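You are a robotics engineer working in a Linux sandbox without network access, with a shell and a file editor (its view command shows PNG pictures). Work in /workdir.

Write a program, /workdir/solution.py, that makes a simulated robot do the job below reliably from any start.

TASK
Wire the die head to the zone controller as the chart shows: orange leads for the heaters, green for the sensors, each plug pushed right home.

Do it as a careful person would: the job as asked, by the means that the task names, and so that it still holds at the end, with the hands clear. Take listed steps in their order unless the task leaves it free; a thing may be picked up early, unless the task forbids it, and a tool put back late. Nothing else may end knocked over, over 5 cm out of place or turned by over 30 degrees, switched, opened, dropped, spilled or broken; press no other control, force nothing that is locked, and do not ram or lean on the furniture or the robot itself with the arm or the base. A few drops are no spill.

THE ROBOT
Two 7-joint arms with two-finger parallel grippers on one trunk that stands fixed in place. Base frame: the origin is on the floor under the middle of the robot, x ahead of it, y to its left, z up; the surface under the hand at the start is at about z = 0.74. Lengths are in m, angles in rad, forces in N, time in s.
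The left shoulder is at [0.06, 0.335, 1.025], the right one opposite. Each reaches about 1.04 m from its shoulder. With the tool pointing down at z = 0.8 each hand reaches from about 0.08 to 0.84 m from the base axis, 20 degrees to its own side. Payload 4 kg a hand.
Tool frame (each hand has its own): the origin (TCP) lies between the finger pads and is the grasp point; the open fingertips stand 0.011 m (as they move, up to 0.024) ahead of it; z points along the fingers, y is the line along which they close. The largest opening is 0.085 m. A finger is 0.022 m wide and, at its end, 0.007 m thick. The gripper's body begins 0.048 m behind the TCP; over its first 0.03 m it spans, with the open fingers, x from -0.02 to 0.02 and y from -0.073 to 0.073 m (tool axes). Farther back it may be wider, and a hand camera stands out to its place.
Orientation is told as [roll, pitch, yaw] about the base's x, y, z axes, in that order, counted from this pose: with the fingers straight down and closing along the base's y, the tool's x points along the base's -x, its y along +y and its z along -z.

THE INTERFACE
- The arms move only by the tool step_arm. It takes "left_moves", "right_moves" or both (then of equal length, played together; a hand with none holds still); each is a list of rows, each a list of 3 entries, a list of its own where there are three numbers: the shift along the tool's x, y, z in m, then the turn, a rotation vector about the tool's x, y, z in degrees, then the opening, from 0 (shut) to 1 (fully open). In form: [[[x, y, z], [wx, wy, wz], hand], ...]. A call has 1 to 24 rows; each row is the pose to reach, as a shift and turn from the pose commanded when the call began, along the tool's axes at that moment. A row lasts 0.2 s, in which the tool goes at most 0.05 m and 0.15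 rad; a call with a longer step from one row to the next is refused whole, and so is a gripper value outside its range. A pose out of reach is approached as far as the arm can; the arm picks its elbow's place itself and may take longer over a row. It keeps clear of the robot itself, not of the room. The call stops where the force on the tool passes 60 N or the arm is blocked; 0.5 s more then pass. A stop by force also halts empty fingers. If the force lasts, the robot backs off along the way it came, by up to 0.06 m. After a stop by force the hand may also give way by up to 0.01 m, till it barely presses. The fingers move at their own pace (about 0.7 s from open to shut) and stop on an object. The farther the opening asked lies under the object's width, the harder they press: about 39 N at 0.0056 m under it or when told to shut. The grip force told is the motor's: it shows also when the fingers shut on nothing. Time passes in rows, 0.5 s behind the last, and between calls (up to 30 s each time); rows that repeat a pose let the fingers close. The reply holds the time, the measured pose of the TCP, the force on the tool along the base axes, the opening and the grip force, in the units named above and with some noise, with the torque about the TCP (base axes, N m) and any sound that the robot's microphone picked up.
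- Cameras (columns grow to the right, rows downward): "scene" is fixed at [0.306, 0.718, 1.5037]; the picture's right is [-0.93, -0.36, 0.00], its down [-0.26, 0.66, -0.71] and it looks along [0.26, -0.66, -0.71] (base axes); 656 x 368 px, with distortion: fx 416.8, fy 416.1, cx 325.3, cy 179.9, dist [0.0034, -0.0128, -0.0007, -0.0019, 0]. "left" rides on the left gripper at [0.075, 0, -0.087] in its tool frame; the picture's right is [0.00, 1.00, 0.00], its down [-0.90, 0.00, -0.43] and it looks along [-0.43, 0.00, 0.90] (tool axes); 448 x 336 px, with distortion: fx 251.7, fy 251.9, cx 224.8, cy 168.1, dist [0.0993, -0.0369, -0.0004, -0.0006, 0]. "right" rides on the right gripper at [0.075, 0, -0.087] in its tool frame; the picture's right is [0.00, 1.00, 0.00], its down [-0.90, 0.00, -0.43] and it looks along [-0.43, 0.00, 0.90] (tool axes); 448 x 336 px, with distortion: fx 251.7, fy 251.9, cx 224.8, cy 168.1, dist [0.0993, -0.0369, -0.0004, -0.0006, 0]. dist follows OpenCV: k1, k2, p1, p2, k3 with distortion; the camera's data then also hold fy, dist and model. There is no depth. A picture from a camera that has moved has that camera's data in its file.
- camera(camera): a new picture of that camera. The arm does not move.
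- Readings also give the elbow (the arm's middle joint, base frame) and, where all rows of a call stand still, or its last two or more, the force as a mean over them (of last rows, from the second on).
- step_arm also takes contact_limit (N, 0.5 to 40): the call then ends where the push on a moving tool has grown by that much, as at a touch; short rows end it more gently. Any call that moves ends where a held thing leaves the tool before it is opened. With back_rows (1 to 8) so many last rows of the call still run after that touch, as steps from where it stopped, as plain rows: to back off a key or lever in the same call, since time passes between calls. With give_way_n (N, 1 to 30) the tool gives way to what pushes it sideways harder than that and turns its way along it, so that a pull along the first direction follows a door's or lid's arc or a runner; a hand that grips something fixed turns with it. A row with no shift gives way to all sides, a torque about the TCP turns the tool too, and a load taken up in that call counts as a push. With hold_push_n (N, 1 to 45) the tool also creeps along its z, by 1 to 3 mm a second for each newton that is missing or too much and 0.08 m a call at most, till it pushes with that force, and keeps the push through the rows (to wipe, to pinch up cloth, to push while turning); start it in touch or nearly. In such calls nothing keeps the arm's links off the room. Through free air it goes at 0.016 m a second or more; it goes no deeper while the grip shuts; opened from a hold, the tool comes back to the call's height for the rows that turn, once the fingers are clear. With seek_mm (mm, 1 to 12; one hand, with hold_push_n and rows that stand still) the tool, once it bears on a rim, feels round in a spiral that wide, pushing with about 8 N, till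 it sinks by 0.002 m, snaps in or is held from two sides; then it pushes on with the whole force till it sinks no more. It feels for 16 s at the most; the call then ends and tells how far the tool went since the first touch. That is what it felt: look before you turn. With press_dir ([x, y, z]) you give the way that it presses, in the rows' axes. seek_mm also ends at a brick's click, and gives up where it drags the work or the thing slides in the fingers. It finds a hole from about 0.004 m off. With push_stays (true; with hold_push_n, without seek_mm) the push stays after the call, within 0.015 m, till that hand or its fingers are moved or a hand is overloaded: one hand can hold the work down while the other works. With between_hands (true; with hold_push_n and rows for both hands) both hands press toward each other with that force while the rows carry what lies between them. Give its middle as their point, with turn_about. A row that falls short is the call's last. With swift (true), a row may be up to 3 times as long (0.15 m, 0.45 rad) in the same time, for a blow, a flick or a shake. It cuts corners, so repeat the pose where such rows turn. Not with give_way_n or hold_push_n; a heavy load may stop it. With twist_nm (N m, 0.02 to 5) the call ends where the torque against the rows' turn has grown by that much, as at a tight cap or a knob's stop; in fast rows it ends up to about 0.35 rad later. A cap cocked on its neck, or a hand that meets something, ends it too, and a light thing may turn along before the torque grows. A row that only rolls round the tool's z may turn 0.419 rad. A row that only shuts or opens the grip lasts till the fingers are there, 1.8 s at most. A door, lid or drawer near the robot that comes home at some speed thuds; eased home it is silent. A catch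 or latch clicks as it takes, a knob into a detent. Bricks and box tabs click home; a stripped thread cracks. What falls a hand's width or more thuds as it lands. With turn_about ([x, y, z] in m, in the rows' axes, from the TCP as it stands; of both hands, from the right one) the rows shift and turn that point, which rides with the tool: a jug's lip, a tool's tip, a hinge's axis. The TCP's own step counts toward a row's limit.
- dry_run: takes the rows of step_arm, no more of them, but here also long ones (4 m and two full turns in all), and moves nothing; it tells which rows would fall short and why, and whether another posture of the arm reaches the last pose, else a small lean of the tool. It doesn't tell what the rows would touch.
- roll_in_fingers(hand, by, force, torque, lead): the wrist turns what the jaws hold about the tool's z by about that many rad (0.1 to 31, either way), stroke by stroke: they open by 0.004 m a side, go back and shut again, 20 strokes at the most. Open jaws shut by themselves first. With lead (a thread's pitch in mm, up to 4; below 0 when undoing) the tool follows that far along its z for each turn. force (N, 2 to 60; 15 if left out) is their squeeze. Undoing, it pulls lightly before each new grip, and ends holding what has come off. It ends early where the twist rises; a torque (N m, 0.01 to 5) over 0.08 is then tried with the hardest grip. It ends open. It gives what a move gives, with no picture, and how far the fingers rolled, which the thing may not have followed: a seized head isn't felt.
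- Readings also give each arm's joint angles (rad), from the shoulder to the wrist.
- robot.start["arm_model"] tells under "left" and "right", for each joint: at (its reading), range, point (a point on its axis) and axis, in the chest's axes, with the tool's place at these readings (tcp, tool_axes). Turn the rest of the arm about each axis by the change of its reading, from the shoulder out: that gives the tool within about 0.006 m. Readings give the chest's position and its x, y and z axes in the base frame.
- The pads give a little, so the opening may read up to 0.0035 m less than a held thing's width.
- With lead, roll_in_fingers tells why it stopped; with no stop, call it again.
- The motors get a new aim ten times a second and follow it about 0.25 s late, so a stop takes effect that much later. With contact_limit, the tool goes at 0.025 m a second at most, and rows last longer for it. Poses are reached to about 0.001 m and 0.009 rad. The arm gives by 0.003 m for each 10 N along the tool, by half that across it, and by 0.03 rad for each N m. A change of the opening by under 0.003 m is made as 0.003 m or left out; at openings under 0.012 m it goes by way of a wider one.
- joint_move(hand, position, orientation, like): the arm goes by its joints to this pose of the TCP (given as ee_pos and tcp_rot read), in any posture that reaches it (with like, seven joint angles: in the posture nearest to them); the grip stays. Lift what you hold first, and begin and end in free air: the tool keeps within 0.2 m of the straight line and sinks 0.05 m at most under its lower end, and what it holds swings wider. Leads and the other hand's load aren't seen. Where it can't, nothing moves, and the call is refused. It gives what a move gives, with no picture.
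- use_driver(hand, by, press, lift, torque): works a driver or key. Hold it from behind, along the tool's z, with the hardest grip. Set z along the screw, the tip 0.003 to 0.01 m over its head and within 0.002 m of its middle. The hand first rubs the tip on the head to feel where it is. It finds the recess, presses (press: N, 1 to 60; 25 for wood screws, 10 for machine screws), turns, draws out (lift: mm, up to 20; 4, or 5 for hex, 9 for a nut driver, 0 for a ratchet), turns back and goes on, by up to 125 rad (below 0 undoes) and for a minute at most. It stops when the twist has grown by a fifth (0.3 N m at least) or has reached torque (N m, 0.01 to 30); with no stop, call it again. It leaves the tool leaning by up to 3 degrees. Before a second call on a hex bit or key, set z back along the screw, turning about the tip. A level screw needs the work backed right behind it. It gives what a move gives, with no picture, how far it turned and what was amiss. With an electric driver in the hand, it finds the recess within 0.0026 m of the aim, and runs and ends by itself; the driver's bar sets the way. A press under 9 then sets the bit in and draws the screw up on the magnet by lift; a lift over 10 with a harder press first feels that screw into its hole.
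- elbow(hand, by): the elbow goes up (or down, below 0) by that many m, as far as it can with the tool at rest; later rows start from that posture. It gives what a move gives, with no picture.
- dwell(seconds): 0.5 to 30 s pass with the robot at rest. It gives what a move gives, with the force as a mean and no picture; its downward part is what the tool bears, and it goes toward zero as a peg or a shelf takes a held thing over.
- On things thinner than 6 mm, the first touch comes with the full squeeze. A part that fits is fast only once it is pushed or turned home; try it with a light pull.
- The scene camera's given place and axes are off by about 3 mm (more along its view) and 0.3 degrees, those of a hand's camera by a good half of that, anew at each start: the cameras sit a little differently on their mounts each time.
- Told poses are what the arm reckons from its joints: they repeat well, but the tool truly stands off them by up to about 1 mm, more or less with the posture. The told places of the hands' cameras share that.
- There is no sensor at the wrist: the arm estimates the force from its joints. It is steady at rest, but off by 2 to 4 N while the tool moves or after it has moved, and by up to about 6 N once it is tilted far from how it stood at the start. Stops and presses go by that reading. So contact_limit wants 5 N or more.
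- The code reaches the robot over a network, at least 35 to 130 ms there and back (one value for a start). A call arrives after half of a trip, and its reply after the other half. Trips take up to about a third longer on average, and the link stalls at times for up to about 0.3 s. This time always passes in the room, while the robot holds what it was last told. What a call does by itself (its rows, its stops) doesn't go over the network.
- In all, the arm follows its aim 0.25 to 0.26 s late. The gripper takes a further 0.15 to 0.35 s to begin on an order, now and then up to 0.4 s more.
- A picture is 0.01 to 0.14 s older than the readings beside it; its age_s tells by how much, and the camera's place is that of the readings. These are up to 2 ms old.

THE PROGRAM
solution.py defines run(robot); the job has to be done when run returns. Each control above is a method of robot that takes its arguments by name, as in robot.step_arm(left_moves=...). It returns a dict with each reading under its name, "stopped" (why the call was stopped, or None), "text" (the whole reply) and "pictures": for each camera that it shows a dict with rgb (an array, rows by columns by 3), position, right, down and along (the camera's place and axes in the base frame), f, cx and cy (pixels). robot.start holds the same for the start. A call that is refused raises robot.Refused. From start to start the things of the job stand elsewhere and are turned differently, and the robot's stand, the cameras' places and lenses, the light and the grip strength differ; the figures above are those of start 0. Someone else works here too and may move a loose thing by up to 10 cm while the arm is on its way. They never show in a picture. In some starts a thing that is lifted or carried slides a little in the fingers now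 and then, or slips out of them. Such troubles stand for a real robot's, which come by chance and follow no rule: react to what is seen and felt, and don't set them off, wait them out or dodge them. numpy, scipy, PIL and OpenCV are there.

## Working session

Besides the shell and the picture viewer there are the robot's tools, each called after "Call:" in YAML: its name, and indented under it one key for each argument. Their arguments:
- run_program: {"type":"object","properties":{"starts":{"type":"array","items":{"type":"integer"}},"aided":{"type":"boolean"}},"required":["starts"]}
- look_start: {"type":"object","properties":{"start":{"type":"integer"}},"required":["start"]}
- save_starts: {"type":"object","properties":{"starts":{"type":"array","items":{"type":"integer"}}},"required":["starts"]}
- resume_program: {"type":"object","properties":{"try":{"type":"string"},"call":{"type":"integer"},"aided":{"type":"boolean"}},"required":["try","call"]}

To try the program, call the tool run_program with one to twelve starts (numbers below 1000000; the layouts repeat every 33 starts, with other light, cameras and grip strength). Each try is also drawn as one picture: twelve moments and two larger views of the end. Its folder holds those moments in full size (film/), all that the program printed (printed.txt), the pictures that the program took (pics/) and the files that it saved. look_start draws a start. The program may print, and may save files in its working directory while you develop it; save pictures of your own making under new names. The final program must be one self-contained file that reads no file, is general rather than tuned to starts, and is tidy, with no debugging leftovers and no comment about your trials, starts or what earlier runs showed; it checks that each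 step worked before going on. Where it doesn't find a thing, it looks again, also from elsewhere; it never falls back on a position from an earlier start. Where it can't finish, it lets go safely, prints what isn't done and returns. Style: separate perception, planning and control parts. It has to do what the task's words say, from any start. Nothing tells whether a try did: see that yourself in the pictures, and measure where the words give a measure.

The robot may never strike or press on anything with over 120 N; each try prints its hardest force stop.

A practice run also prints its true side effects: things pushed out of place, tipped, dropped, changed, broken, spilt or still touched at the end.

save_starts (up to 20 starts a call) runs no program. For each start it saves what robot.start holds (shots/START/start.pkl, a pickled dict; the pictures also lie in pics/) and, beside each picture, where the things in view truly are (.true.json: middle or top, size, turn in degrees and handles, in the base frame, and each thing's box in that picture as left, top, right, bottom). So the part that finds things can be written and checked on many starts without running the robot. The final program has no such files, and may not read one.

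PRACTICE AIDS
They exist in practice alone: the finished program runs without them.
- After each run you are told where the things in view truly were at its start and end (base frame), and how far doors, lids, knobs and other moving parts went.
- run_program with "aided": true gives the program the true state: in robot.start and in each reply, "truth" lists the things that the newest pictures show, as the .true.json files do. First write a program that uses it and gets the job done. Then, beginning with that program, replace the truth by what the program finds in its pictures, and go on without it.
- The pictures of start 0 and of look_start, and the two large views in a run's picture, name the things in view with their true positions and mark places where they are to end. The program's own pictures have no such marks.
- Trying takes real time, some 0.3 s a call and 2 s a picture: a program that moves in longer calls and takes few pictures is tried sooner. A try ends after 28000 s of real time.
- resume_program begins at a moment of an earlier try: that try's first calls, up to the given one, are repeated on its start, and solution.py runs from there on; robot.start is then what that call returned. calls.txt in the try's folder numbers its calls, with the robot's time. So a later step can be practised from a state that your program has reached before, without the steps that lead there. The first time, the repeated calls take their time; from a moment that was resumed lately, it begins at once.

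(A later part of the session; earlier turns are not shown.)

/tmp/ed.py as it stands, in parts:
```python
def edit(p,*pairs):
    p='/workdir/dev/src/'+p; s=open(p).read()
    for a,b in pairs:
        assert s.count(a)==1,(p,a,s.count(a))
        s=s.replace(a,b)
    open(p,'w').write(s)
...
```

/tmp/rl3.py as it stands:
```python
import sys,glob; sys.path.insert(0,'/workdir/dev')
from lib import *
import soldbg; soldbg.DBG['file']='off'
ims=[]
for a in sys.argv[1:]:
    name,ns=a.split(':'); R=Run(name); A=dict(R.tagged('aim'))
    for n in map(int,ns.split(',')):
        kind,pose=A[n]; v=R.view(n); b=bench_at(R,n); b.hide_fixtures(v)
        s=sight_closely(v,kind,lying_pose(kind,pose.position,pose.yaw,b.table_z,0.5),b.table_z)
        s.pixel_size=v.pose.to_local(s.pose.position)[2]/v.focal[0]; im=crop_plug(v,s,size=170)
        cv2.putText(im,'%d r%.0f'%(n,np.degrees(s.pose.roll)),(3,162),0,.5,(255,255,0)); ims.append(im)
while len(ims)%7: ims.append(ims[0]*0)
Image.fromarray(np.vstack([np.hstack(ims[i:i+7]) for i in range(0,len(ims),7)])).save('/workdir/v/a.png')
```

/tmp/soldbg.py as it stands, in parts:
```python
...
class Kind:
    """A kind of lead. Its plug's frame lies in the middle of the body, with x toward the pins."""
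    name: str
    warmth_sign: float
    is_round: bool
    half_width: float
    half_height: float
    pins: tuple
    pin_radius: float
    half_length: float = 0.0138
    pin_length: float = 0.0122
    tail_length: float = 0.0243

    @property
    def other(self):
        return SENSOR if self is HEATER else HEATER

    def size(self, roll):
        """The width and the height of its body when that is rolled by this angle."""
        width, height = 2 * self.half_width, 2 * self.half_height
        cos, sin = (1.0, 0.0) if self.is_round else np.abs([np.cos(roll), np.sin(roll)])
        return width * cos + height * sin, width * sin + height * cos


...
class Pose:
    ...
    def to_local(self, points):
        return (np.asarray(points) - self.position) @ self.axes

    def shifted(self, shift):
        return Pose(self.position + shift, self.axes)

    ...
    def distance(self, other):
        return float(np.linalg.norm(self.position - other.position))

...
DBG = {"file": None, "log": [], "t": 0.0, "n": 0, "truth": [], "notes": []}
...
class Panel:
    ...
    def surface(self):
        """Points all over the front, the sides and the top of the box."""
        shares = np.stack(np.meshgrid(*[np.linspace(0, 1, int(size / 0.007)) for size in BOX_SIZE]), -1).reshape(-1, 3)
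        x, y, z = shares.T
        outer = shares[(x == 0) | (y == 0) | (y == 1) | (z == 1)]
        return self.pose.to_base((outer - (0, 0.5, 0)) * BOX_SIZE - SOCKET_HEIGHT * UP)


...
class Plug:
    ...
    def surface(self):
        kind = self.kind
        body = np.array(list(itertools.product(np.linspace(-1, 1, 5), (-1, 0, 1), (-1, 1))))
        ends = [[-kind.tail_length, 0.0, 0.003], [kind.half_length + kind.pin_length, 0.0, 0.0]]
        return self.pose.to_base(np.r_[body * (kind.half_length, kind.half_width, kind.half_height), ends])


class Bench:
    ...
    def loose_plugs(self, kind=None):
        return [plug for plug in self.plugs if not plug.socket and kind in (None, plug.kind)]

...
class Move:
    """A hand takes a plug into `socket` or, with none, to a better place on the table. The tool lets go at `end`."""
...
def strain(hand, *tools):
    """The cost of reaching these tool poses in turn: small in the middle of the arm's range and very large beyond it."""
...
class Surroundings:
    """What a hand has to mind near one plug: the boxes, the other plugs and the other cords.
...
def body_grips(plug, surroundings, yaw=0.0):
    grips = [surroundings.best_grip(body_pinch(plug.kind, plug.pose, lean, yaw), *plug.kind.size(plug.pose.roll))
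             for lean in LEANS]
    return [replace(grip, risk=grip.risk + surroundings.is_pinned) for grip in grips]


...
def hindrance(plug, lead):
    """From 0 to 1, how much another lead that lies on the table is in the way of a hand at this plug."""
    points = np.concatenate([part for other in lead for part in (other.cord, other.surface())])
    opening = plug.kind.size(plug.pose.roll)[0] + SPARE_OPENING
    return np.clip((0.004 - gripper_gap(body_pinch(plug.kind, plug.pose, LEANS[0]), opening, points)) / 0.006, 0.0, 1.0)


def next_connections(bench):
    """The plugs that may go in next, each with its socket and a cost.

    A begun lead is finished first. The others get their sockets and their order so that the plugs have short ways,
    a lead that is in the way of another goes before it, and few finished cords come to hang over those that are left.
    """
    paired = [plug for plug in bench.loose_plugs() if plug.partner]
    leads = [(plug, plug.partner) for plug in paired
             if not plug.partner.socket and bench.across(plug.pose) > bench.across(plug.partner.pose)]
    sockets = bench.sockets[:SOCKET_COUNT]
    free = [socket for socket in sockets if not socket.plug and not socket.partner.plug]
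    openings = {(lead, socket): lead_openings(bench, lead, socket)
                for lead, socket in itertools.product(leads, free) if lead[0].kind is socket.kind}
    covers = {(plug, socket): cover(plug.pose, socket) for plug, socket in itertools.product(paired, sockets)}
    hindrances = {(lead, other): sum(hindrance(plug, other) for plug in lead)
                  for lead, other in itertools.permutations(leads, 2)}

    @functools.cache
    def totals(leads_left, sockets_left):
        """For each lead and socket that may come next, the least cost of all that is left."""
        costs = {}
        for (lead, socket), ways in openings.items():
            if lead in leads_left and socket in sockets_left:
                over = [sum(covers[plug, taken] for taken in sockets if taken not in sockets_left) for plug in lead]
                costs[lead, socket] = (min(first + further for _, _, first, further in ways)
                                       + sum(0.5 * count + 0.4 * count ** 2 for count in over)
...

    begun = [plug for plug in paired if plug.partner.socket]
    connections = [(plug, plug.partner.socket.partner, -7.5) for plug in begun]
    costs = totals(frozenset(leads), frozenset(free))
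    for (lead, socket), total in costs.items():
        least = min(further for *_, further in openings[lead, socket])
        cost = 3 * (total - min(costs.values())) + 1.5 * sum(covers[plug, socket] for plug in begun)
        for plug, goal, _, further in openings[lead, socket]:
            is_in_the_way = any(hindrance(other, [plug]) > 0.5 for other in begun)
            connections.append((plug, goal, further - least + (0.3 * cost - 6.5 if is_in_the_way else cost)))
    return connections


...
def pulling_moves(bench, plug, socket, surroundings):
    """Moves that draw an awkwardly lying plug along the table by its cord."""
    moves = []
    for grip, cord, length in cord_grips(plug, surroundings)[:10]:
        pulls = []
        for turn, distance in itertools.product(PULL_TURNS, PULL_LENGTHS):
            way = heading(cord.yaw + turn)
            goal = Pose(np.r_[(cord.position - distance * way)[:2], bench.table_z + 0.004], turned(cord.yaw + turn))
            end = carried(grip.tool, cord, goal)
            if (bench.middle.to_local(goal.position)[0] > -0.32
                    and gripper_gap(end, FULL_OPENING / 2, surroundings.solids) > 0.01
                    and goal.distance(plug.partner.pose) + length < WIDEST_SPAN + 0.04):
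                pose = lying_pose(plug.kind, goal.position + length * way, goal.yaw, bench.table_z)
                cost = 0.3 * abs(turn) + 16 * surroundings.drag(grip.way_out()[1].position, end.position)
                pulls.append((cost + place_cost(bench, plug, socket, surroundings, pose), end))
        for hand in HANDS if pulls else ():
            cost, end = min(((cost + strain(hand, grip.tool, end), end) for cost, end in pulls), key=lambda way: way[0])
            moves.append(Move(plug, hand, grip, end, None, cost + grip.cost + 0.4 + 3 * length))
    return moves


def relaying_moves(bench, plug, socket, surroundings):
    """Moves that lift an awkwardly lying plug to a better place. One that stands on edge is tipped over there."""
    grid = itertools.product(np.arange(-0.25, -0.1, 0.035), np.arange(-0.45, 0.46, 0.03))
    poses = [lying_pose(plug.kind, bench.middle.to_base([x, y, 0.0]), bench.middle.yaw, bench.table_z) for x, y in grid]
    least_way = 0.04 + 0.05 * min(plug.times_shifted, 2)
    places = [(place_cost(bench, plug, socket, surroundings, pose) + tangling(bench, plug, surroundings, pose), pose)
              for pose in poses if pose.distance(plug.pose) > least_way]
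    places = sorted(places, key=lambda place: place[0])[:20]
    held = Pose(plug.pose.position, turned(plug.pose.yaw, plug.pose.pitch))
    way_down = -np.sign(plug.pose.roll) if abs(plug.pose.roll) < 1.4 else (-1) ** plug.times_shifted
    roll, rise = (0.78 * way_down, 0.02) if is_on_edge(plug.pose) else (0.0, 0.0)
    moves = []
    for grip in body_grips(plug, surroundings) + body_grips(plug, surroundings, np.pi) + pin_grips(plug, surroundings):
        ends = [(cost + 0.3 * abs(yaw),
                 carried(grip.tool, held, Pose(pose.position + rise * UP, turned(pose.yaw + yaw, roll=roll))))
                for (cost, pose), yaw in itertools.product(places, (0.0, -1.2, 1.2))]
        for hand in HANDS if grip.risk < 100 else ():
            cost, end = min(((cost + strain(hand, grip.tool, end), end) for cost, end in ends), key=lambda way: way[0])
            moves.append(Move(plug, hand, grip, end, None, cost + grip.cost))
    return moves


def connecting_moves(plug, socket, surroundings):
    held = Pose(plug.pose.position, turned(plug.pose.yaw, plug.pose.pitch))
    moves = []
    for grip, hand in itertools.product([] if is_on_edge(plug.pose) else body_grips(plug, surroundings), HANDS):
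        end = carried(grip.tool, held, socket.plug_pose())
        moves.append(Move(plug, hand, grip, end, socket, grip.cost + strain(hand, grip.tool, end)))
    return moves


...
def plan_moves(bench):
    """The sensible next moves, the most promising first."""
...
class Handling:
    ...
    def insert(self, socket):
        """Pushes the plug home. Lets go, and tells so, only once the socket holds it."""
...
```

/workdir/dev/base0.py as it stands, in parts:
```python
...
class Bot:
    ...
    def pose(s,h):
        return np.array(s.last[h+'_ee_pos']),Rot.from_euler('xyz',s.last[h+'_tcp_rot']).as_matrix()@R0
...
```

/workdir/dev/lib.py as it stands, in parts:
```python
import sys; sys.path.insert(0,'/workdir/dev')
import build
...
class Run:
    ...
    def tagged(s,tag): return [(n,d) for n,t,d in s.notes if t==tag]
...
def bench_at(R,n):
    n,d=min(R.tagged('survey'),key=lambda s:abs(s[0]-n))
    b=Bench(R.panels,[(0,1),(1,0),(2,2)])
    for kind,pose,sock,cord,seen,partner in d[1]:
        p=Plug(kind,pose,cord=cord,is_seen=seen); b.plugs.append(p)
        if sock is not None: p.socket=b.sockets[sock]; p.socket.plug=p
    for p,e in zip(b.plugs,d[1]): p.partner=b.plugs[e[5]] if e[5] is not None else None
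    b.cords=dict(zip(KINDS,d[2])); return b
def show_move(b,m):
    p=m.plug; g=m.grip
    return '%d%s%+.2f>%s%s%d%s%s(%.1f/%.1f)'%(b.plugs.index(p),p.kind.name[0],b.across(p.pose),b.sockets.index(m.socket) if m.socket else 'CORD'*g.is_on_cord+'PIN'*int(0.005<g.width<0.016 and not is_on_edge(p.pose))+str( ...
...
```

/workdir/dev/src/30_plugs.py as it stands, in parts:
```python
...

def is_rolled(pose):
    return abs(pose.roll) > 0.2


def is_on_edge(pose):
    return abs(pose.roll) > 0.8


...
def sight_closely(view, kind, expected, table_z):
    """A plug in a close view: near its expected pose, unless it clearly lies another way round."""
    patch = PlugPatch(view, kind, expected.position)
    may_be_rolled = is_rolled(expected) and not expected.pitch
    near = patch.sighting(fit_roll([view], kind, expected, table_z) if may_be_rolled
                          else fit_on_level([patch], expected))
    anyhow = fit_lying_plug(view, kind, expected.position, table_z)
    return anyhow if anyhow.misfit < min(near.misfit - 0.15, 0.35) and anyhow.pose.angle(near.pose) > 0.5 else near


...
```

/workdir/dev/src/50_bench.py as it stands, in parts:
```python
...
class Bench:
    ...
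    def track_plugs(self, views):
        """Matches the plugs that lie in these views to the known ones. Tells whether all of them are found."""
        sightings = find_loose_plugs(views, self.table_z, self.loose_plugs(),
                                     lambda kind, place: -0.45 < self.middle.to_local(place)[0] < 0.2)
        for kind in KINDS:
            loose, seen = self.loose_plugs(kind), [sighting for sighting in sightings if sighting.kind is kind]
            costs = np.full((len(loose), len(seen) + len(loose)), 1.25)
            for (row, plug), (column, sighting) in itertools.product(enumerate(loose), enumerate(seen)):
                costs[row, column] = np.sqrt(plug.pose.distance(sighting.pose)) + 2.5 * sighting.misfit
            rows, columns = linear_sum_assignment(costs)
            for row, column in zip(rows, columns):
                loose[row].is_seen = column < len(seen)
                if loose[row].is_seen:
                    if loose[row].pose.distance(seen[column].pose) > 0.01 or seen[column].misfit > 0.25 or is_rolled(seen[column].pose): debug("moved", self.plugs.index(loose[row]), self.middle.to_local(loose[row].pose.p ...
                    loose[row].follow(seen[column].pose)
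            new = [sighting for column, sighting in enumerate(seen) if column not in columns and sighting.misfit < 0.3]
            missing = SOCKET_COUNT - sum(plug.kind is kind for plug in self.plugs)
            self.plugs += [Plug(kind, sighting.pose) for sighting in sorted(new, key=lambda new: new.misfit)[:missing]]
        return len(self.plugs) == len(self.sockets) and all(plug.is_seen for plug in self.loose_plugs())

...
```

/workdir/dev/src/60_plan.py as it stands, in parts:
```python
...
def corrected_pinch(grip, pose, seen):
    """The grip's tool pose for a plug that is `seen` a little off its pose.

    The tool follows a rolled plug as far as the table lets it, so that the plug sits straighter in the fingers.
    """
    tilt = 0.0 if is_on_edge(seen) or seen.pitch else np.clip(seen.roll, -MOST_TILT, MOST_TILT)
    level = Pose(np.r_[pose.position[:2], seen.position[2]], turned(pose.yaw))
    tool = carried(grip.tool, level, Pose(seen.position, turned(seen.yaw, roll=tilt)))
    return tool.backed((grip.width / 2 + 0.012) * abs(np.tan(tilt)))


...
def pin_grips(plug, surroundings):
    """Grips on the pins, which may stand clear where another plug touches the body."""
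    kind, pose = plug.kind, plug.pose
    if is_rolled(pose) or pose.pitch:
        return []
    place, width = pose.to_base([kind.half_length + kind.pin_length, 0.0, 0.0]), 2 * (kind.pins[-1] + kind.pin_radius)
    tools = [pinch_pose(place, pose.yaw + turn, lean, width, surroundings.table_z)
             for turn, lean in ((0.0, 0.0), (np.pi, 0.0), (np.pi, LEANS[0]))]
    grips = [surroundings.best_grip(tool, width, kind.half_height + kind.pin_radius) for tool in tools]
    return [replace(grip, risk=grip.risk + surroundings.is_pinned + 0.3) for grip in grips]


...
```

View /workdir/v/a.png

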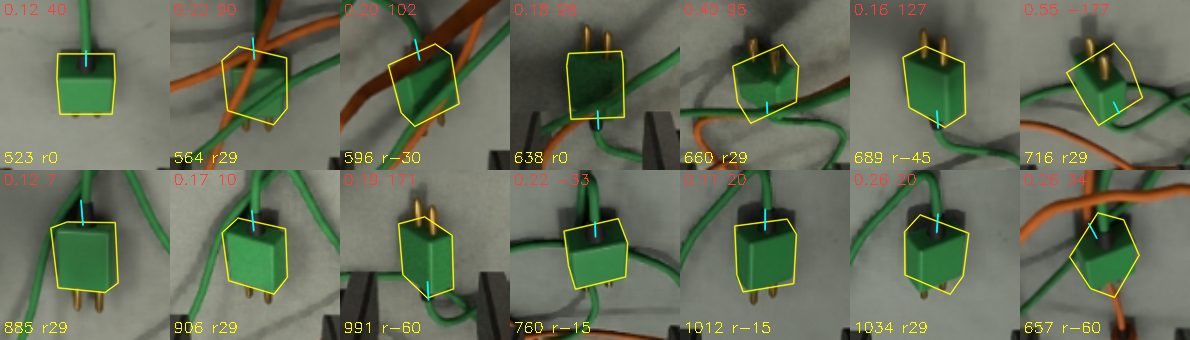

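```bash
cd /workdir; python3 - <<'E'
import sys; sys.path.insert(0,'/tmp')
from ed import edit
edit('30_plugs.py',('''def is_rolled(pose):''','''def is_pitched(pose):
    return abs(pose.pitch) > 0.001


def is_rolled(pose):'''),('is_rolled(expected) and not expected.pitch','is_rolled(expected) and not is_pitched(expected)'))
edit('60_plan.py',('is_on_edge(seen) or seen.pitch','is_on_edge(seen) or is_pitched(seen)'),('is_rolled(pose) or pose.pitch','is_rolled(pose) or is_pitched(pose)'))
edit('50_bench.py',('if seen[column].pose.pitch else','if is_pitched(seen[column].pose) else'))
E
grep -n "\.pitch" dev/src/*.py | grep -v DBG | cut -c1-150; python3 /tmp/rl3.py 021_start110:523,564,596,638,660,689,716,885,906,991 019_start44:760,1012,1034 015_start16:657
```

```text
dev/src/30_plugs.py:138:    return abs(pose.pitch) > 0.001
dev/src/30_plugs.py:283:    pose = min(poses, key=lambda pose: patch.outline_misfit(pose) + 0.06 * abs(pose.pitch - expected.pitch)
dev/src/30_plugs.py:288:    if abs(pose.pitch - expected.pitch) < 0.11:
dev/src/60_plan.py:67:    return pinch_pose(place, pose.yaw + yaw, lean + pose.pitch * np.cos(yaw), width, place[2] - height / 2)
dev/src/60_plan.py:335:    held = Pose(plug.pose.position, turned(plug.pose.yaw, plug.pose.pitch))
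dev/src/60_plan.py:350:    held = Pose(plug.pose.position, turned(plug.pose.yaw, plug.pose.pitch))
```

View /workdir/v/a.png

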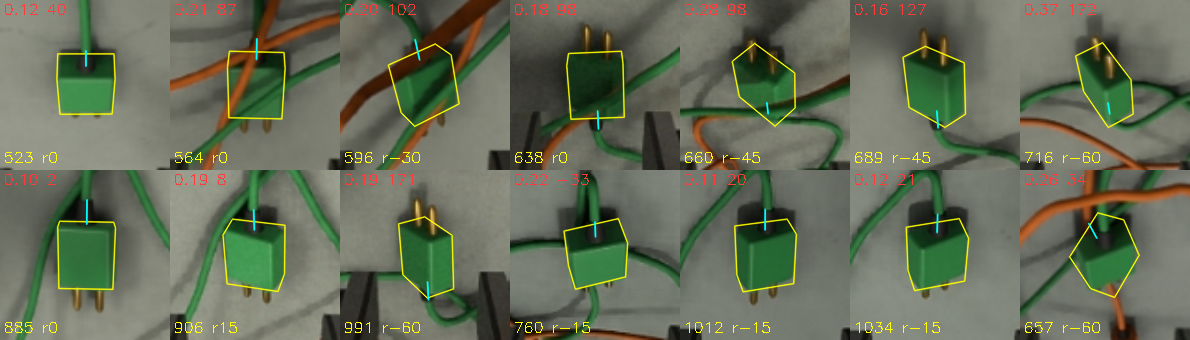

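```bash
cd /workdir; cat > /tmp/e_ord.py <<'E'
import sys; sys.path.insert(0,'/tmp')
from ed import edit, between
edit('60_plan.py',
('''    @property
    def is_on_cord(self):''','''    def cost_to(self, hand, end):
        """The cost of taking hold this way and going to `end`. A cord that gets between the fingers is dragged along."""
        return self.cost + 5 * max(0.0, self.risk - 0.5) * self.tool.distance(end) + strain(hand, self.tool, end)

    @property
    def is_on_cord(self):'''),
('''            cost, end = min(((cost + strain(hand, grip.tool, end), end) for cost, end in pulls), key=lambda way: way[0])
            moves.append(Move(plug, hand, grip, end, None, cost + grip.cost + 0.4 + 3 * length))''',
'''            cost, end = min(((cost + grip.cost_to(hand, end), end) for cost, end in pulls), key=lambda way: way[0])
            moves.append(Move(plug, hand, grip, end, None, cost + 0.4 + 3 * length))'''),
('''            cost, end = min(((cost + strain(hand, grip.tool, end), end) for cost, end in ends), key=lambda way: way[0])
            moves.append(Move(plug, hand, grip, end, None, cost + grip.cost))''',
'''            cost, end = min(((cost + grip.cost_to(hand, end), end) for cost, end in ends), key=lambda way: way[0])
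            moves.append(Move(plug, hand, grip, end, None, cost))'''),
('grip.cost + strain(hand, grip.tool, end)))','grip.cost_to(hand, end)))'),
('''def next_connections(bench):''','''def is_laid_on(upper, lead):
    """Tells whether a plug has been shifted onto a lead, which would sweep it along if that were hung up first."""
    below = cKDTree(np.concatenate([plug.cord[:, :2] for plug in lead]))
    points = np.r_[upper.surface(), upper.cord[:20]][:, :2]
    return upper.times_shifted > 0 and below.query(points)[0].min() < 0.005


def lasting_trouble(bench, plug):
    """What it costs to get at a plug, unless that gets easier once other plugs have gone from the table."""
    def trouble(one):
        return min(3.0, *(grip.cost for grip in body_grips(one, Surroundings(bench, one))))

    others = [other for other in bench.loose_plugs() if other not in (plug, plug.partner)]
    if plug.socket or plug.failed_grips or others and hindrance(plug, others) > 0.5:
        return 0.0
    is_behind_partner = not plug.partner.socket and hindrance(plug, [plug.partner]) > 0.5
    return min(trouble(plug), trouble(plug.partner)) if is_behind_partner else trouble(plug)


def next_connections(bench):'''),
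('''    a lead that is in the way of another goes before it, and few finished cords come to hang over those that are left.
''','''    a lead that is in the way of another goes before it, and few finished cords come to hang over those that are left.
    A plug that is hard to get at is not put off for that, since it would only get harder.
'''),
('''    hindrances = {(lead, other): sum(hindrance(plug, other) for plug in lead)
                  for lead, other in itertools.permutations(leads, 2)}
''','''    hindrances = {(lead, other): sum(hindrance(plug, other) for plug in lead)
                  + any(is_laid_on(plug, lead) for plug in other) for lead, other in itertools.permutations(leads, 2)}
    troubles = {plug: lasting_trouble(bench, plug) for lead in leads for plug in lead}
'''),
('''            is_in_the_way = any(hindrance(other, [plug]) > 0.5 for other in begun)
            connections.append((plug, goal, further - least + (0.3 * cost - 6.5 if is_in_the_way else cost)))''',
'''            is_in_the_way = any(hindrance(other, [plug]) > 0.5 for other in begun)
            order_cost = 0.3 * cost - 6.5 if is_in_the_way else cost + 0.2 * troubles[plug.partner] - troubles[plug]
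            connections.append((plug, goal, further - least + order_cost))'''),
('''    if plug.socket or plug.failed_grips or others''','''    if plug.failed_grips or others'''),
('''    is_behind_partner = not plug.partner.socket and hindrance(plug, [plug.partner]) > 0.5
''','''    is_behind_partner = hindrance(plug, [plug.partner]) > 0.5
'''))
E
python3 /tmp/e_ord.py; cat > /tmp/cmp.py <<'E'
# cmp.py RUN... : where the present planner differs from what the run did
import sys; sys.path.insert(0,'/workdir/dev')
from lib import *
import soldbg; soldbg.DBG['file']='off'
for a in sys.argv[1:]:
    R=Run(a); M=R.tagged('move'); shifted={}; txt=open(R.dir+'/dbg.txt').read()
    firstfail=min([int(l.split('#')[1].split(']')[0]) for l in txt.split('\n') if 'FAILED' in l]+[9999])
    for n,_ in R.tagged('survey'):
        did=[m for m in M if n<=m[0]<=n+6]
        if not did or n>firstfail+100: continue
        i,hand,tool,entry,end=did[0][1]; b=bench_at(R,n)
        for k,c in shifted.items(): b.plugs[k].times_shifted=c
        P=plan_moves(b); m=P[0]; was_conn=end.position[2]>0.78
        if b.plugs.index(m.plug)!=i or bool(m.socket)!=was_conn or m.end.distance(end)>0.06:
            print(a[4:],n,'was',i,b.middle.to_local(end.position)[:2].round(2),'now',show_move(b,m),flush=True)
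        if not was_conn: shifted[i]=shifted.get(i,0)+1
E
python3 /tmp/cmp.py 021_start{110,102,82,83,78,79} > /tmp/o1 2>&1 & python3 /tmp/cmp.py 021_start{74,70,71,76,80,81} > /tmp/o2 2>&1; wait; cat /tmp/o1 /tmp/o2
```

```text
start110 190 was 1 [-0.02  0.28] now 2h+0.02>8r12e0,45(0.3/0.6)
start110 333 was 7 [-0.02 -0.09] now 7s-0.16>CORD[-0.31 -0.07]l3e35,0(0.2/-3.6)
start110 520 was 6 [-0.03  0.23] now 10s-0.34>CORD[-0.11 -0.24]r22Re-30,0(0.1/1.3)
start110 561 was 8 [-0.02 -0.18] now 10s-0.34>CORD[-0.11 -0.24]r22Re-30,0(0.1/1.3)
start102 135 was 10 [-0.02  0.14] now 9s-0.11>7r12e20,0(0.1/0.5)
start102 243 was 5 [-0.02 -0.14] now 3h+0.35>2l22(0.0/0.7)
start102 281 was 0 [-0.02  0.28] now 3h+0.35>2l22(0.0/0.7)
start82 173 was 11 [-0.02 -0.09] now 6s+0.08>3l12e20,0(0.1/0.7)
start82 594 was 9 [-0.19 -0.27] now 9s-0.39>5l22(0.0/-6.8)
start83 161 was 1 [-0.22  0.06] now 1h+0.06>8r12(0.0/0.7)
start83 264 was 8 [-0.02  0.23] now 7s-0.23>CORD[-0.28 -0.24]r3(0.0/-0.4)
start83 346 was 0 [-0.02  0.27] now 7s-0.23>CORD[-0.28 -0.24]r3(0.0/-0.4)
start83 386 was 1 [-0.02 -0.14] now 7s-0.23>CORD[-0.28 -0.24]r3(0.0/-0.4)
start83 448 was 4 [-0.02 -0.04] now 7s-0.23>CORD[-0.32 -0.24]r3(0.0/-0.3)
start79 86 was 3 [-0.02 -0.04] now 5h+0.35>CORD[-0.17  0.27]l3(0.0/0.3)
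start79 324 was 6 [-0.12  0.21] now 7s-0.35>CORD[-0.1  -0.37]r3(0.0/-1.1)
start79 351 was 10 [-0.02 -0.18] now 7s-0.35>CORD[-0.1  -0.37]r3(0.0/-1.1)
start79 479 was 7 [-0.02 -0.27] now 5h+0.35>CORD[-0.17  0.27]l3(0.0/-0.8)
start74 318 was 0 [-0.02 -0.14] now 4h+0.36>CORD[-0.12  0.34]l3(0.0/0.5)
start74 411 was 2 [-0.03  0.28] now 4h+0.36>CORD[-0.12  0.34]l3(0.0/-0.4)
start74 473 was 2 [-0.28 -0.  ] now 2h+0.14>0r33(1.0/-2.5)
start70 30 was 7 [-0.23  0.18] now 5h-0.09>CORD[-0.3  -0.14]l3(0.0/-0.3)
start70 324 was 2 [-0.02 -0.23] now 5h-0.12>CORD[-0.22 -0.13]l3(0.0/-0.3)
start70 427 was 7 [-0.02 -0.09] now 11s-0.36>CORD[-0.22 -0.24]l22(0.0/-0.4)
start70 508 was 1 [-0.02  0.27] now 11s-0.36>CORD[-0.22 -0.24]l22(0.0/-0.4)
start71 57 was 2 [-0.21  0.21] now 2h+0.11>CORD[-0.13  0.27]l3(0.0/2.5)
start71 185 was 10 [-0.02 -0.18] now 11s-0.01>1l12e35,0(0.2/1.0)
start71 340 was 1 [-0.02 -0.14] now 2h+0.19>0l12e20,0(0.1/0.7)
start80 135 was 3 [-0.22  0.06] now 10s+0.17>CORD[-0.31  0.23]l3(0.0/2.7)
start80 396 was 4 [-0.02  0.27] now 7s-0.21>11r12(0.0/0.9)
start80 433 was 3 [-0.02 -0.14] now 0h+0.35>CORD[-0.12  0.34]l3(0.0/-0.0)
start80 473 was 6 [-0.02  0.04] now 0h+0.35>CORD[-0.12  0.34]l3(0.0/-1.1)
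start81 325 was 7 [-0.02  0.23] now 6s-0.33>11r12(0.0/0.8)
```

```bash
cd /workdir; python3 - <<'E'
import sys; sys.path.insert(0,'/tmp')
from ed import edit
edit('60_plan.py',('''    """What it costs to get at a plug, unless that gets easier once other plugs have gone from the table."""
    def trouble(one):
        return min(3.0, *(grip.cost for grip in body_grips(one, Surroundings(bench, one))))
''','''    """What it costs to get at a plug between cords and plugs, unless that gets easier once others have gone."""
    def trouble(one):
        costs = [min(grip.cost, 3.0) for grip in body_grips(one, Surroundings(bench, one)) if grip.risk < 100]
        return min(costs, default=0.0)
'''))
E
cat > /tmp/cn.py <<'E'
import sys; sys.path.insert(0,'/workdir/dev')
from lib import *
import soldbg; soldbg.DBG['file']='off'
for a in sys.argv[1:]:
    if '_' in a: R=Run(a); continue
    n,*sh=a.split(':'); b=bench_at(R,int(n))
    for k in sh: b.plugs[int(k)].times_shifted=1
    C=sorted(next_connections(b),key=lambda c:c[2])
    print(a,'conn',[(b.plugs.index(p),b.sockets.index(s),round(float(c),1)) for p,s,c in C[:6]], 'trouble',{b.plugs.index(p):round(float(t),1) for p in b.loose_plugs() if not p.partner.socket and (t:=lasting_trouble(b,p))>0},'on',[(b.plugs.index(p),b.plugs.index(q)) for p in b.loose_plugs() for q in b.loose_plugs() if q not in(p,p.partner) and is_laid_on(p,[q])])
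    seen=[]; 
    for m in plan_moves(b):
        if (m.plug,bool(m.socket)) not in seen and len(seen)<4: seen.append((m.plug,bool(m.socket))); print('    ',show_move(b,m),end='')
    print()
E
python3 /tmp/cn.py 021_start74 54:2 138:2 216:2 021_start110 84:8:11 163:8:11 295:8:11:7 373:8 452:8 520:8:6
```

```text
54:2 conn [(8, 7, 0.0), (11, 3, 0.2), (10, 7, 3.6), (10, 3, 4.1), (8, 9, 4.7), (11, 7, 4.8)] trouble {} on []
     8s-0.09>7l12(0.0/0.6)     11s-0.01>3l12(0.0/0.6)     10s+0.17>7r12(0.0/4.1)
138:2 conn [(1, 10, 0.0), (3, 4, 0.4), (9, 1, 1.9), (10, 9, 1.9), (4, 2, 2.9), (4, 6, 3.5)] trouble {10: 0.3} on []
     3h-0.15>4l12(0.0/1.0)     1h-0.24>10r12(0.0/1.0)     9s+0.26>1r12(0.0/2.4)
216:2 conn [(9, 1, 0.1), (10, 9, 0.1), (10, 1, 2.2), (4, 2, 2.9), (6, 11, 3.1), (6, 5, 3.2)] trouble {0: 0.5, 10: 0.3} on []
     9s+0.26>1r12(0.0/0.6)     10s+0.17>9r22e-30,0(0.1/1.4)
84:8:11 conn [(0, 6, 0.0), (1, 2, 0.5), (0, 2, 0.5), (2, 6, 0.5), (5, 2, 1.7), (11, 3, 2.1)] trouble {5: 3.0, 6: 3.0, 8: 3.0} on []
     0h+0.23>6l12(0.0/0.5)     1h+0.11>2l12(0.0/1.0)
163:8:11 conn [(2, 8, -0.6), (1, 0, 0.1), (11, 3, 2.0), (5, 4, 2.8), (7, 7, 3.2), (7, 9, 3.9)] trouble {2: 0.6, 5: 3.0, 6: 3.0, 8: 3.0} on []Traceback (most recent call last):
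  File "/tmp/cn.py", line 12, in <module>
    if (m.plug,bool(m.socket)) not in seen and len(seen)<4: seen.append((m.plug,bool(m.socket))); print('    ',show_move(b,m),end='')
                                                                                                               ~~~~~~~~~^^^^^
  File "/workdir/dev/lib.py", line 79, in show_move
    return '%d%s%+.2f>%s%s%d%s%s(%.1f/%.1f)'%(b.plugs.index(p),p.kind.name[0],b.across(p.pose),b.sockets.index(m.socket) if m.socket else 'CORD'*g.is_on_cord+'PIN'*int(0.005<g.width<0.016 and not is_on_edge(p.pose))+str(b.middle.to_local(m.end.position)[:2].round(2)),m.hand[0],round(np.degrees(g.tool.lean)),'R'*int(abs(wrapped(g.tool.yaw+np.pi-p.pose.yaw))>2),(lambda e:'e%d,%d'%tuple(e) if e.any() else '')((turned(-g.tool.yaw-np.pi)@g.entry*1000).round()[:2]),g.risk,m.cost)
                                                                                                                                          ~~~~~~^~~~~~~~~~~~~
TypeError: can't multiply sequence by non-int of type 'numpy.bool'
```

```bash
cd /workdir; wc -l dev/src/*.py; diff -rq dev/src dev/src_021; cat dev/build.py; cat /tmp/ed.py
```

```text
   212 dev/src/00_head.py
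    43 dev/src/01_dbg.py
    81 dev/src/10_view.py
   122 dev/src/20_panels.py
    68 dev/src/25_chart.py
   294 dev/src/30_plugs.py
    72 dev/src/40_cords.py
   159 dev/src/50_bench.py
   457 dev/src/60_plan.py
   151 dev/src/70_arms.py
   257 dev/src/75_handle.py
   170 dev/src/80_job.py
  2086 total
Files dev/src/00_head.py and dev/src_021/00_head.py differ
Files dev/src/30_plugs.py and dev/src_021/30_plugs.py differ
Files dev/src/50_bench.py and dev/src_021/50_bench.py differ
Files dev/src/60_plan.py and dev/src_021/60_plan.py differ
Files dev/src/75_handle.py and dev/src_021/75_handle.py differ
import glob,sys
def source(dbg=True):
    out=[]
    for f in sorted(glob.glob('/workdir/dev/src/*.py')):
        if 'dbg' in f and not dbg: continue
        for l in open(f):
            if '#DBG' in l and not dbg: continue
            out.append(l)
    return ''.join(out).rstrip()+'\n'
if __name__=='__main__':
    s=source('clean' not in sys.argv)
    compile(s,'solution.py','exec')
    open('/workdir/solution.py','w').write(s); print(len(s.split('\n')),'lines')

def edit(p,*pairs):
    p='/workdir/dev/src/'+p; s=open(p).read()
    for a,b in pairs:
        assert s.count(a)==1,(p,a,s.count(a))
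        s=s.replace(a,b)
    open(p,'w').write(s)
def between(p,a,b,new):
    p='/workdir/dev/src/'+p; s=open(p).read(); assert s.count(a)==1,(a,s.count(a)); i=s.index(a); j=s.index(b,i) if b else len(s)
    open(p,'w').write(s[:i]+new+s[j:])
```

```bash
cd /workdir; cat dev/src/00_head.py dev/src/01_dbg.py dev/src/10_view.py
```

```text
"""Wires the die head to the zone controller as the chart shows.

Perception finds the socket panels, reads the chart and the labels, and finds the plugs and their cords.
Planning picks the next plug, its socket and a hand with room to grasp it.
Control carries the plug over, pushes it home and checks that it is fast.
Lengths are in m, angles in rad and forces in N; places are in the base frame unless noted.
"""
import functools
import itertools
from dataclasses import dataclass, field, replace

import cv2
import numpy as np
from scipy import ndimage
from scipy.optimize import least_squares, linear_sum_assignment, minimize
from scipy.spatial import cKDTree
from scipy.spatial.transform import Rotation

# ----------------------------------------------------------------------------------------------------------------------
# Dimensions of the parts, and geometry
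# ----------------------------------------------------------------------------------------------------------------------

HANDS = ("left", "right")
SIDE = {"left": 1.0, "right": -1.0}
SHOULDER = {hand: np.array([0.06, SIDE[hand] * 0.335, 1.025]) for hand in HANDS}
UP = np.array([0.0, 0.0, 1.0])
TOOL_DOWN = np.diag([-1.0, 1.0, -1.0])
CAMERA_ON_TOOL = np.array([0.075, 0.0, -0.087])

ROUGH_TABLE_Z = 0.74
SOCKET_HEIGHT = 0.0503
SOCKET_PITCH = 0.046
SOCKET_COUNT = 6
BOX_SIZE = np.array([0.125, 0.30, 0.12])
CORD_WIDTH = 0.004
CORD_LENGTH = 0.53
FULL_OPENING = 0.085


@dataclass(frozen=True, eq=False)
class Kind:
    """A kind of lead. Its plug's frame lies in the middle of the body, with x toward the pins."""
    name: str
    warmth_sign: float
    is_round: bool
    half_width: float
    half_height: float
    pins: tuple
    pin_radius: float
    half_length: float = 0.0138
    pin_length: float = 0.0122
    tail_length: float = 0.0243

    @property
    def other(self):
        return SENSOR if self is HEATER else HEATER

    def size(self, roll):
        """The width and the height of its body when that is rolled by this angle."""
        width, height = 2 * self.half_width, 2 * self.half_height
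        cos, sin = (1.0, 0.0) if self.is_round else np.abs([np.cos(roll), np.sin(roll)])
        return width * cos + height * sin, width * sin + height * cos


HEATER = Kind("heater", 1.0, True, 0.009, 0.009, (0.0,), 0.0043)
SENSOR = Kind("sensor", -1.0, False, 0.0125, 0.007, (-0.0055, 0.0055), 0.002)
KINDS = (HEATER, SENSOR)


def heading(yaw):
    return np.array([np.cos(yaw), np.sin(yaw), 0.0])


def wrapped(angle):
    return (angle + np.pi) % (2 * np.pi) - np.pi


def turned(yaw=0.0, pitch=0.0, roll=0.0):
    """Axes rolled about x, then pitched (x rising), then turned about the vertical."""
    return Rotation.from_euler("xyz", [roll, -pitch, yaw]).as_matrix()


def tool_axes(yaw=0.0, lean=0.0):
    """Tool axes with the fingers down, leaning toward the heading `yaw`."""
    return turned(yaw, lean) @ TOOL_DOWN


@dataclass
class Pose:
    position: np.ndarray
    axes: np.ndarray

    def to_base(self, points):
        return np.asarray(points) @ self.axes.T + self.position

    def to_local(self, points):
        return (np.asarray(points) - self.position) @ self.axes

    def shifted(self, shift):
        return Pose(self.position + shift, self.axes)

    def backed(self, distance):
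        """A tool's pose, drawn back along its fingers."""
        return self.shifted(-distance * self.axes[:, 2])

    def times(self, other):
        return Pose(self.to_base(other.position), self.axes @ other.axes)

    def inverse(self):
        return Pose(-self.position @ self.axes, self.axes.T)

    def toward(self, other, share):
        turn = Rotation.from_matrix(self.axes.T @ other.axes).as_rotvec()
        return Pose(self.position + share * (other.position - self.position),
                    self.axes @ Rotation.from_rotvec(share * turn).as_matrix())

    def distance(self, other):
        return float(np.linalg.norm(self.position - other.position))

    def angle(self, other):
        return float(Rotation.from_matrix(self.axes.T @ other.axes).magnitude())

    @property
    def yaw(self):
        return float(np.arctan2(self.axes[1, 0], self.axes[0, 0]))

    @property
    def pitch(self):
        return float(np.arcsin(np.clip(self.axes[2, 0], -1.0, 1.0)))

    @property
    def roll(self):
        """How far a plug is rolled from lying flat, whichever side is up."""
        return float(wrapped(2 * np.arctan2(self.axes[2, 1], self.axes[2, 2])) / 2)

    @property
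    def lean(self):
        """How far a tool's fingers are from pointing straight down."""
        return float(np.arccos(np.clip(-self.axes[2, 2], -1.0, 1.0)))


def camera_at(place, lean):
    """The tool pose that puts the hand's camera at this place."""
    axes = tool_axes(lean=lean)
    return Pose(np.array(place) - axes @ CAMERA_ON_TOOL, axes)


def fingertip_depth(opening):
    """How far the fingertips stand ahead of the TCP; they swing on links 0.057 long."""
    return np.sqrt(0.057 ** 2 - (opening / 2 - 0.0058) ** 2) - 0.0326


def gripper_blocks(opening):
    """The gripper as blocks in the tool frame: three for a finger, then the body with the camera.

    Each block runs between two rectangles (z, x from, x to, y from, y to) and has its mirror image at -y.
    """
    tip, inner = fingertip_depth(opening), opening / 2
    finger = [(tip, -0.011, 0.011, inner, inner + 0.008), (tip - 0.036, -0.0115, 0.0115, inner, inner + 0.014),
              (tip - 0.046, -0.0175, 0.0175, inner - 0.002, inner + 0.032),
              (-0.062, -0.02, 0.02, 0.45 * inner, 0.065 + 0.2 * inner), (-0.1, -0.02, 0.02, 0.0, 0.06)]
    return np.array([*zip(finger, finger[1:]),
                     ((-0.048, -0.018, 0.018, 0.0, 0.02), (-0.1, -0.02, 0.02, 0.0, 0.04)),
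                     ((-0.1, -0.04, 0.04, 0.0, 0.042), (-0.25, -0.04, 0.04, 0.0, 0.042)),
                     ((-0.082, -0.056, -0.03, 0.0, 0.02), (-0.12, -0.056, -0.03, 0.0, 0.02)),
                     ((-0.084, 0.065, 0.098, 0.0, 0.017), (-0.12, 0.04, 0.098, 0.0, 0.017)),
                     ((-0.135, 0.04, 0.082, 0.0, 0.05), (-0.172, 0.04, 0.082, 0.0, 0.05))])


def gripper_gap(tool, opening, points):
    """About how near the points come to the gripper and to the space between its fingers; below 0 if inside."""
    local = tool.to_local(points)
    x, y, z = local[np.all(np.abs(local - (0.0, 0.0, -0.1)) < (0.13, 0.11, 0.17), axis=1)].T
    gap = 0.03
    for front, back in gripper_blocks(opening):
        share = np.clip((z - front[0]) / (back[0] - front[0]), 0.0, 1.0)
        _, x_from, x_to, _, y_to = front[:, None] + share * (back - front)[:, None]
        beyond = np.max([z - front[0], back[0] - z, x_from - x, x - x_to, np.abs(y) - y_to], axis=0)
        gap = beyond.min(initial=gap)
    return gap


def round_part(*ends):
    """The corners of a round part that runs along x between these (x, radius)."""
    angles = np.linspace(0, 2 * np.pi, 12, endpoint=False)
    return np.array([(x, radius * np.cos(angle), radius * np.sin(angle)) for x, radius in ends for angle in angles])


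@functools.cache
def plug_body(kind):
    """The corners of a plug's body, in the plug's frame."""
    corners = round_part((-1, 1), (1, 1)) if kind.is_round else np.array(list(itertools.product((-1, 1), repeat=3)))
    return corners * (kind.half_length, kind.half_width, kind.half_height)


def lowest_point(kind, pose):
    """The height of a plug's lowest point, on its body or at the tips of its pins."""
    tips = round_part((kind.half_length + kind.pin_length, kind.pin_radius))
    return pose.to_base(np.r_[plug_body(kind), tips])[:, 2].min()


@functools.cache
def plug_tail(kind):
    """The corners of the black boot behind a plug's body, and those of the first bit of cord."""
    return (round_part((-kind.half_length, 0.0039), (-kind.tail_length, 0.0027)),
            round_part((-kind.tail_length, CORD_WIDTH / 2), (-kind.tail_length - 0.006, CORD_WIDTH / 2)))


class Trouble(Exception):
    """Something that the job needs can't be found or done."""


import pickle, time, os, traceback
np.set_printoptions(precision=4, suppress=True, linewidth=220)
VERBOSE = False
TEST_PUSH = ()
DBG = {"file": None, "log": [], "t": 0.0, "n": 0, "truth": [], "notes": []}
def debug(*a):
    if DBG["file"] == "off": return
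    print("[%.0f #%d]" % (DBG["t"], DBG["n"]), *[round(float(x), 4) if isinstance(x, (float, np.floating)) else x for x in a], file=DBG["file"], flush=True)
def note(tag, data):
    DBG["notes"].append((DBG["n"], tag, pickle.dumps(plain(data))))
def plain(x):
    if isinstance(x, Pose): return ("pose", x.position, x.axes)
    if isinstance(x, Kind): return x.name
    if isinstance(x, (list, tuple)): return [plain(y) for y in x]
    if isinstance(x, dict): return {k: plain(y) for k, y in x.items()}
    return x
class Spy:
    def __init__(s, robot):
        s.robot, s.start, s.Refused = robot, robot.start, robot.Refused
        DBG["file"] = open("dbg.txt", "w")
    def __getattr__(s, name):
        def call(**kw):
            r = getattr(s.robot, name)(**kw)
            DBG["n"] += 1
            DBG["t"] = r.get("t", DBG["t"])
            if name == "camera": DBG["truth"] = r.get("truth", [])
            e = {k: v for k, v in r.items() if k not in ("pictures", "truth")}
            if name == "camera": e["truth"] = r.get("truth", []); e["pictures"] = {c: {k: v for k, v in p.items() if k != "rgb"} for c, p in r["pictures"].items()}
            DBG["log"].append((DBG["n"], name, kw, e))
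            if r.get("stopped") or r.get("heard"): debug("  ~", name, r.get("stopped"), r.get("heard"))
            return r
        return call
def dump():
    pickle.dump({"log": DBG["log"], "notes": DBG["notes"]}, open("log.pkl", "wb"))
def truth_of(kind, place):
    T = [t for t in DBG["truth"] if t["name"].endswith(kind.name + " plug")]
    return min(T, key=lambda t: np.linalg.norm(np.array(t["centre"]) - place)) if T else None
def versus(kind, pose):
    t = truth_of(kind, pose.position)
    if t is None: return ""
    return "truth-est %s yaw %.0f tilt %s" % (np.round(pose.to_local(t["centre"]) * 1000, 1), np.degrees(wrapped(np.radians(t["yaw"] + 90) - pose.yaw)), t.get("tilt"))


# ----------------------------------------------------------------------------------------------------------------------
# Perception: pictures
# ----------------------------------------------------------------------------------------------------------------------

class View:
    """A hand camera's picture. `warmth` is about 1 on orange, -1 on green and 0 on grey."""

    def __init__(self, picture, hand, tool, opening, mount_error):
        self.hand, self.tool = hand, tool
        self.rgb = np.asarray(picture["rgb"], np.float32)
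        u, _, v = np.linalg.svd(np.array([picture["right"], picture["down"], picture["along"]], float).T)
        self.told = Pose(np.array(picture["position"], float), u @ v)
        self.focal = np.array([picture["f"], picture.get("fy", picture["f"])])
        self.centre = np.array([picture["cx"], picture["cy"]])
        self.distortion = np.array(picture.get("dist", np.zeros(5)), float)
        self.correct(mount_error)
        self.grey = self.rgb.mean(axis=2)
        smooth = cv2.GaussianBlur(self.rgb, (0, 0), 0.6) + 6.0
        ratio = np.log(smooth[..., 0] / smooth[..., 1])
        self.warmth = (ratio - np.median(ratio[self.grey > np.median(self.grey)])) / 0.6
        self.tinged = {kind: cv2.dilate(colour_share(self.warmth, kind), np.ones((3, 3))) for kind in KINDS}
        self.clear = np.ones(self.grey.shape, np.float32)
        for block, side in itertools.product(gripper_blocks(opening)[:3], (-1, 1)):
            self.cover(tool.to_base([(x, side * y, z) for z, *span in block for x in span[:2] for y in span[2:]]))

    def clear_of(self, bodies):
        """The mask of what is in plain view, less what lies behind these convex bodies."""
        clear = self.clear.copy()
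        for corners in bodies:
            outline = cv2.convexHull(np.round(self.project(corners) * 8).astype(np.int32))
            cv2.fillConvexPoly(clear, outline, 0.0, shift=3)
        return clear

    def cover(self, corners):
        self.clear = self.clear_of([corners])

    def correct(self, mount_error):
        self.pose = self.told.times(Pose(mount_error[:3], Rotation.from_rotvec(mount_error[3:]).as_matrix()))

    def project(self, points):
        local = self.pose.to_local(points)
        depth = np.maximum(local[..., 2], 1e-4)
        x, y = np.clip(local[..., 0] / depth, -1.4, 1.4), np.clip(local[..., 1] / depth, -1.2, 1.2)
        k1, k2, p1, p2, k3 = self.distortion
        r2 = x * x + y * y
        gain = 1 + r2 * (k1 + r2 * (k2 + r2 * k3))
        bent = np.stack([x * gain + 2 * p1 * x * y + p2 * (r2 + 2 * x * x),
                         y * gain + p1 * (r2 + 2 * y * y) + 2 * p2 * x * y], axis=-1)
        return bent * self.focal + self.centre

    def rays(self, pixels):
        normal = (np.reshape(pixels, (-1, 1, 2)) - self.centre) / self.focal
        plain = cv2.undistortPoints(normal, np.eye(3), self.distortion).reshape(-1, 2)
        return np.c_[plain, np.ones(len(plain))] @ self.pose.axes.T

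    def sees(self, points):
        return self.sample(self.clear, points) > 0.99

    def sample(self, channel, points):
        return sample_at(channel, self.project(points))


def sample_at(channel, pixels):
    return ndimage.map_coordinates(channel, pixels.reshape(-1, 2).T[::-1], order=1).reshape(pixels.shape[:-1])


def plane_grid(origin, across, down, columns, rows):
    """Points origin + column * across + row * down, as an image of places."""
    return origin + np.asarray(columns)[None, :, None] * across + np.asarray(rows)[:, None, None] * down


def colour_share(warmth, kind):
    """How surely a pixel has the colour of this kind of lead, from 0 to 1."""
    return np.clip((kind.warmth_sign * warmth - 0.15) / 0.4, 0.0, 1.0)


def peak_offset(before, at, after):
    bend = before - 2 * at + after
    return 0.5 * (before - after) / bend if bend < 0 else 0.0
```

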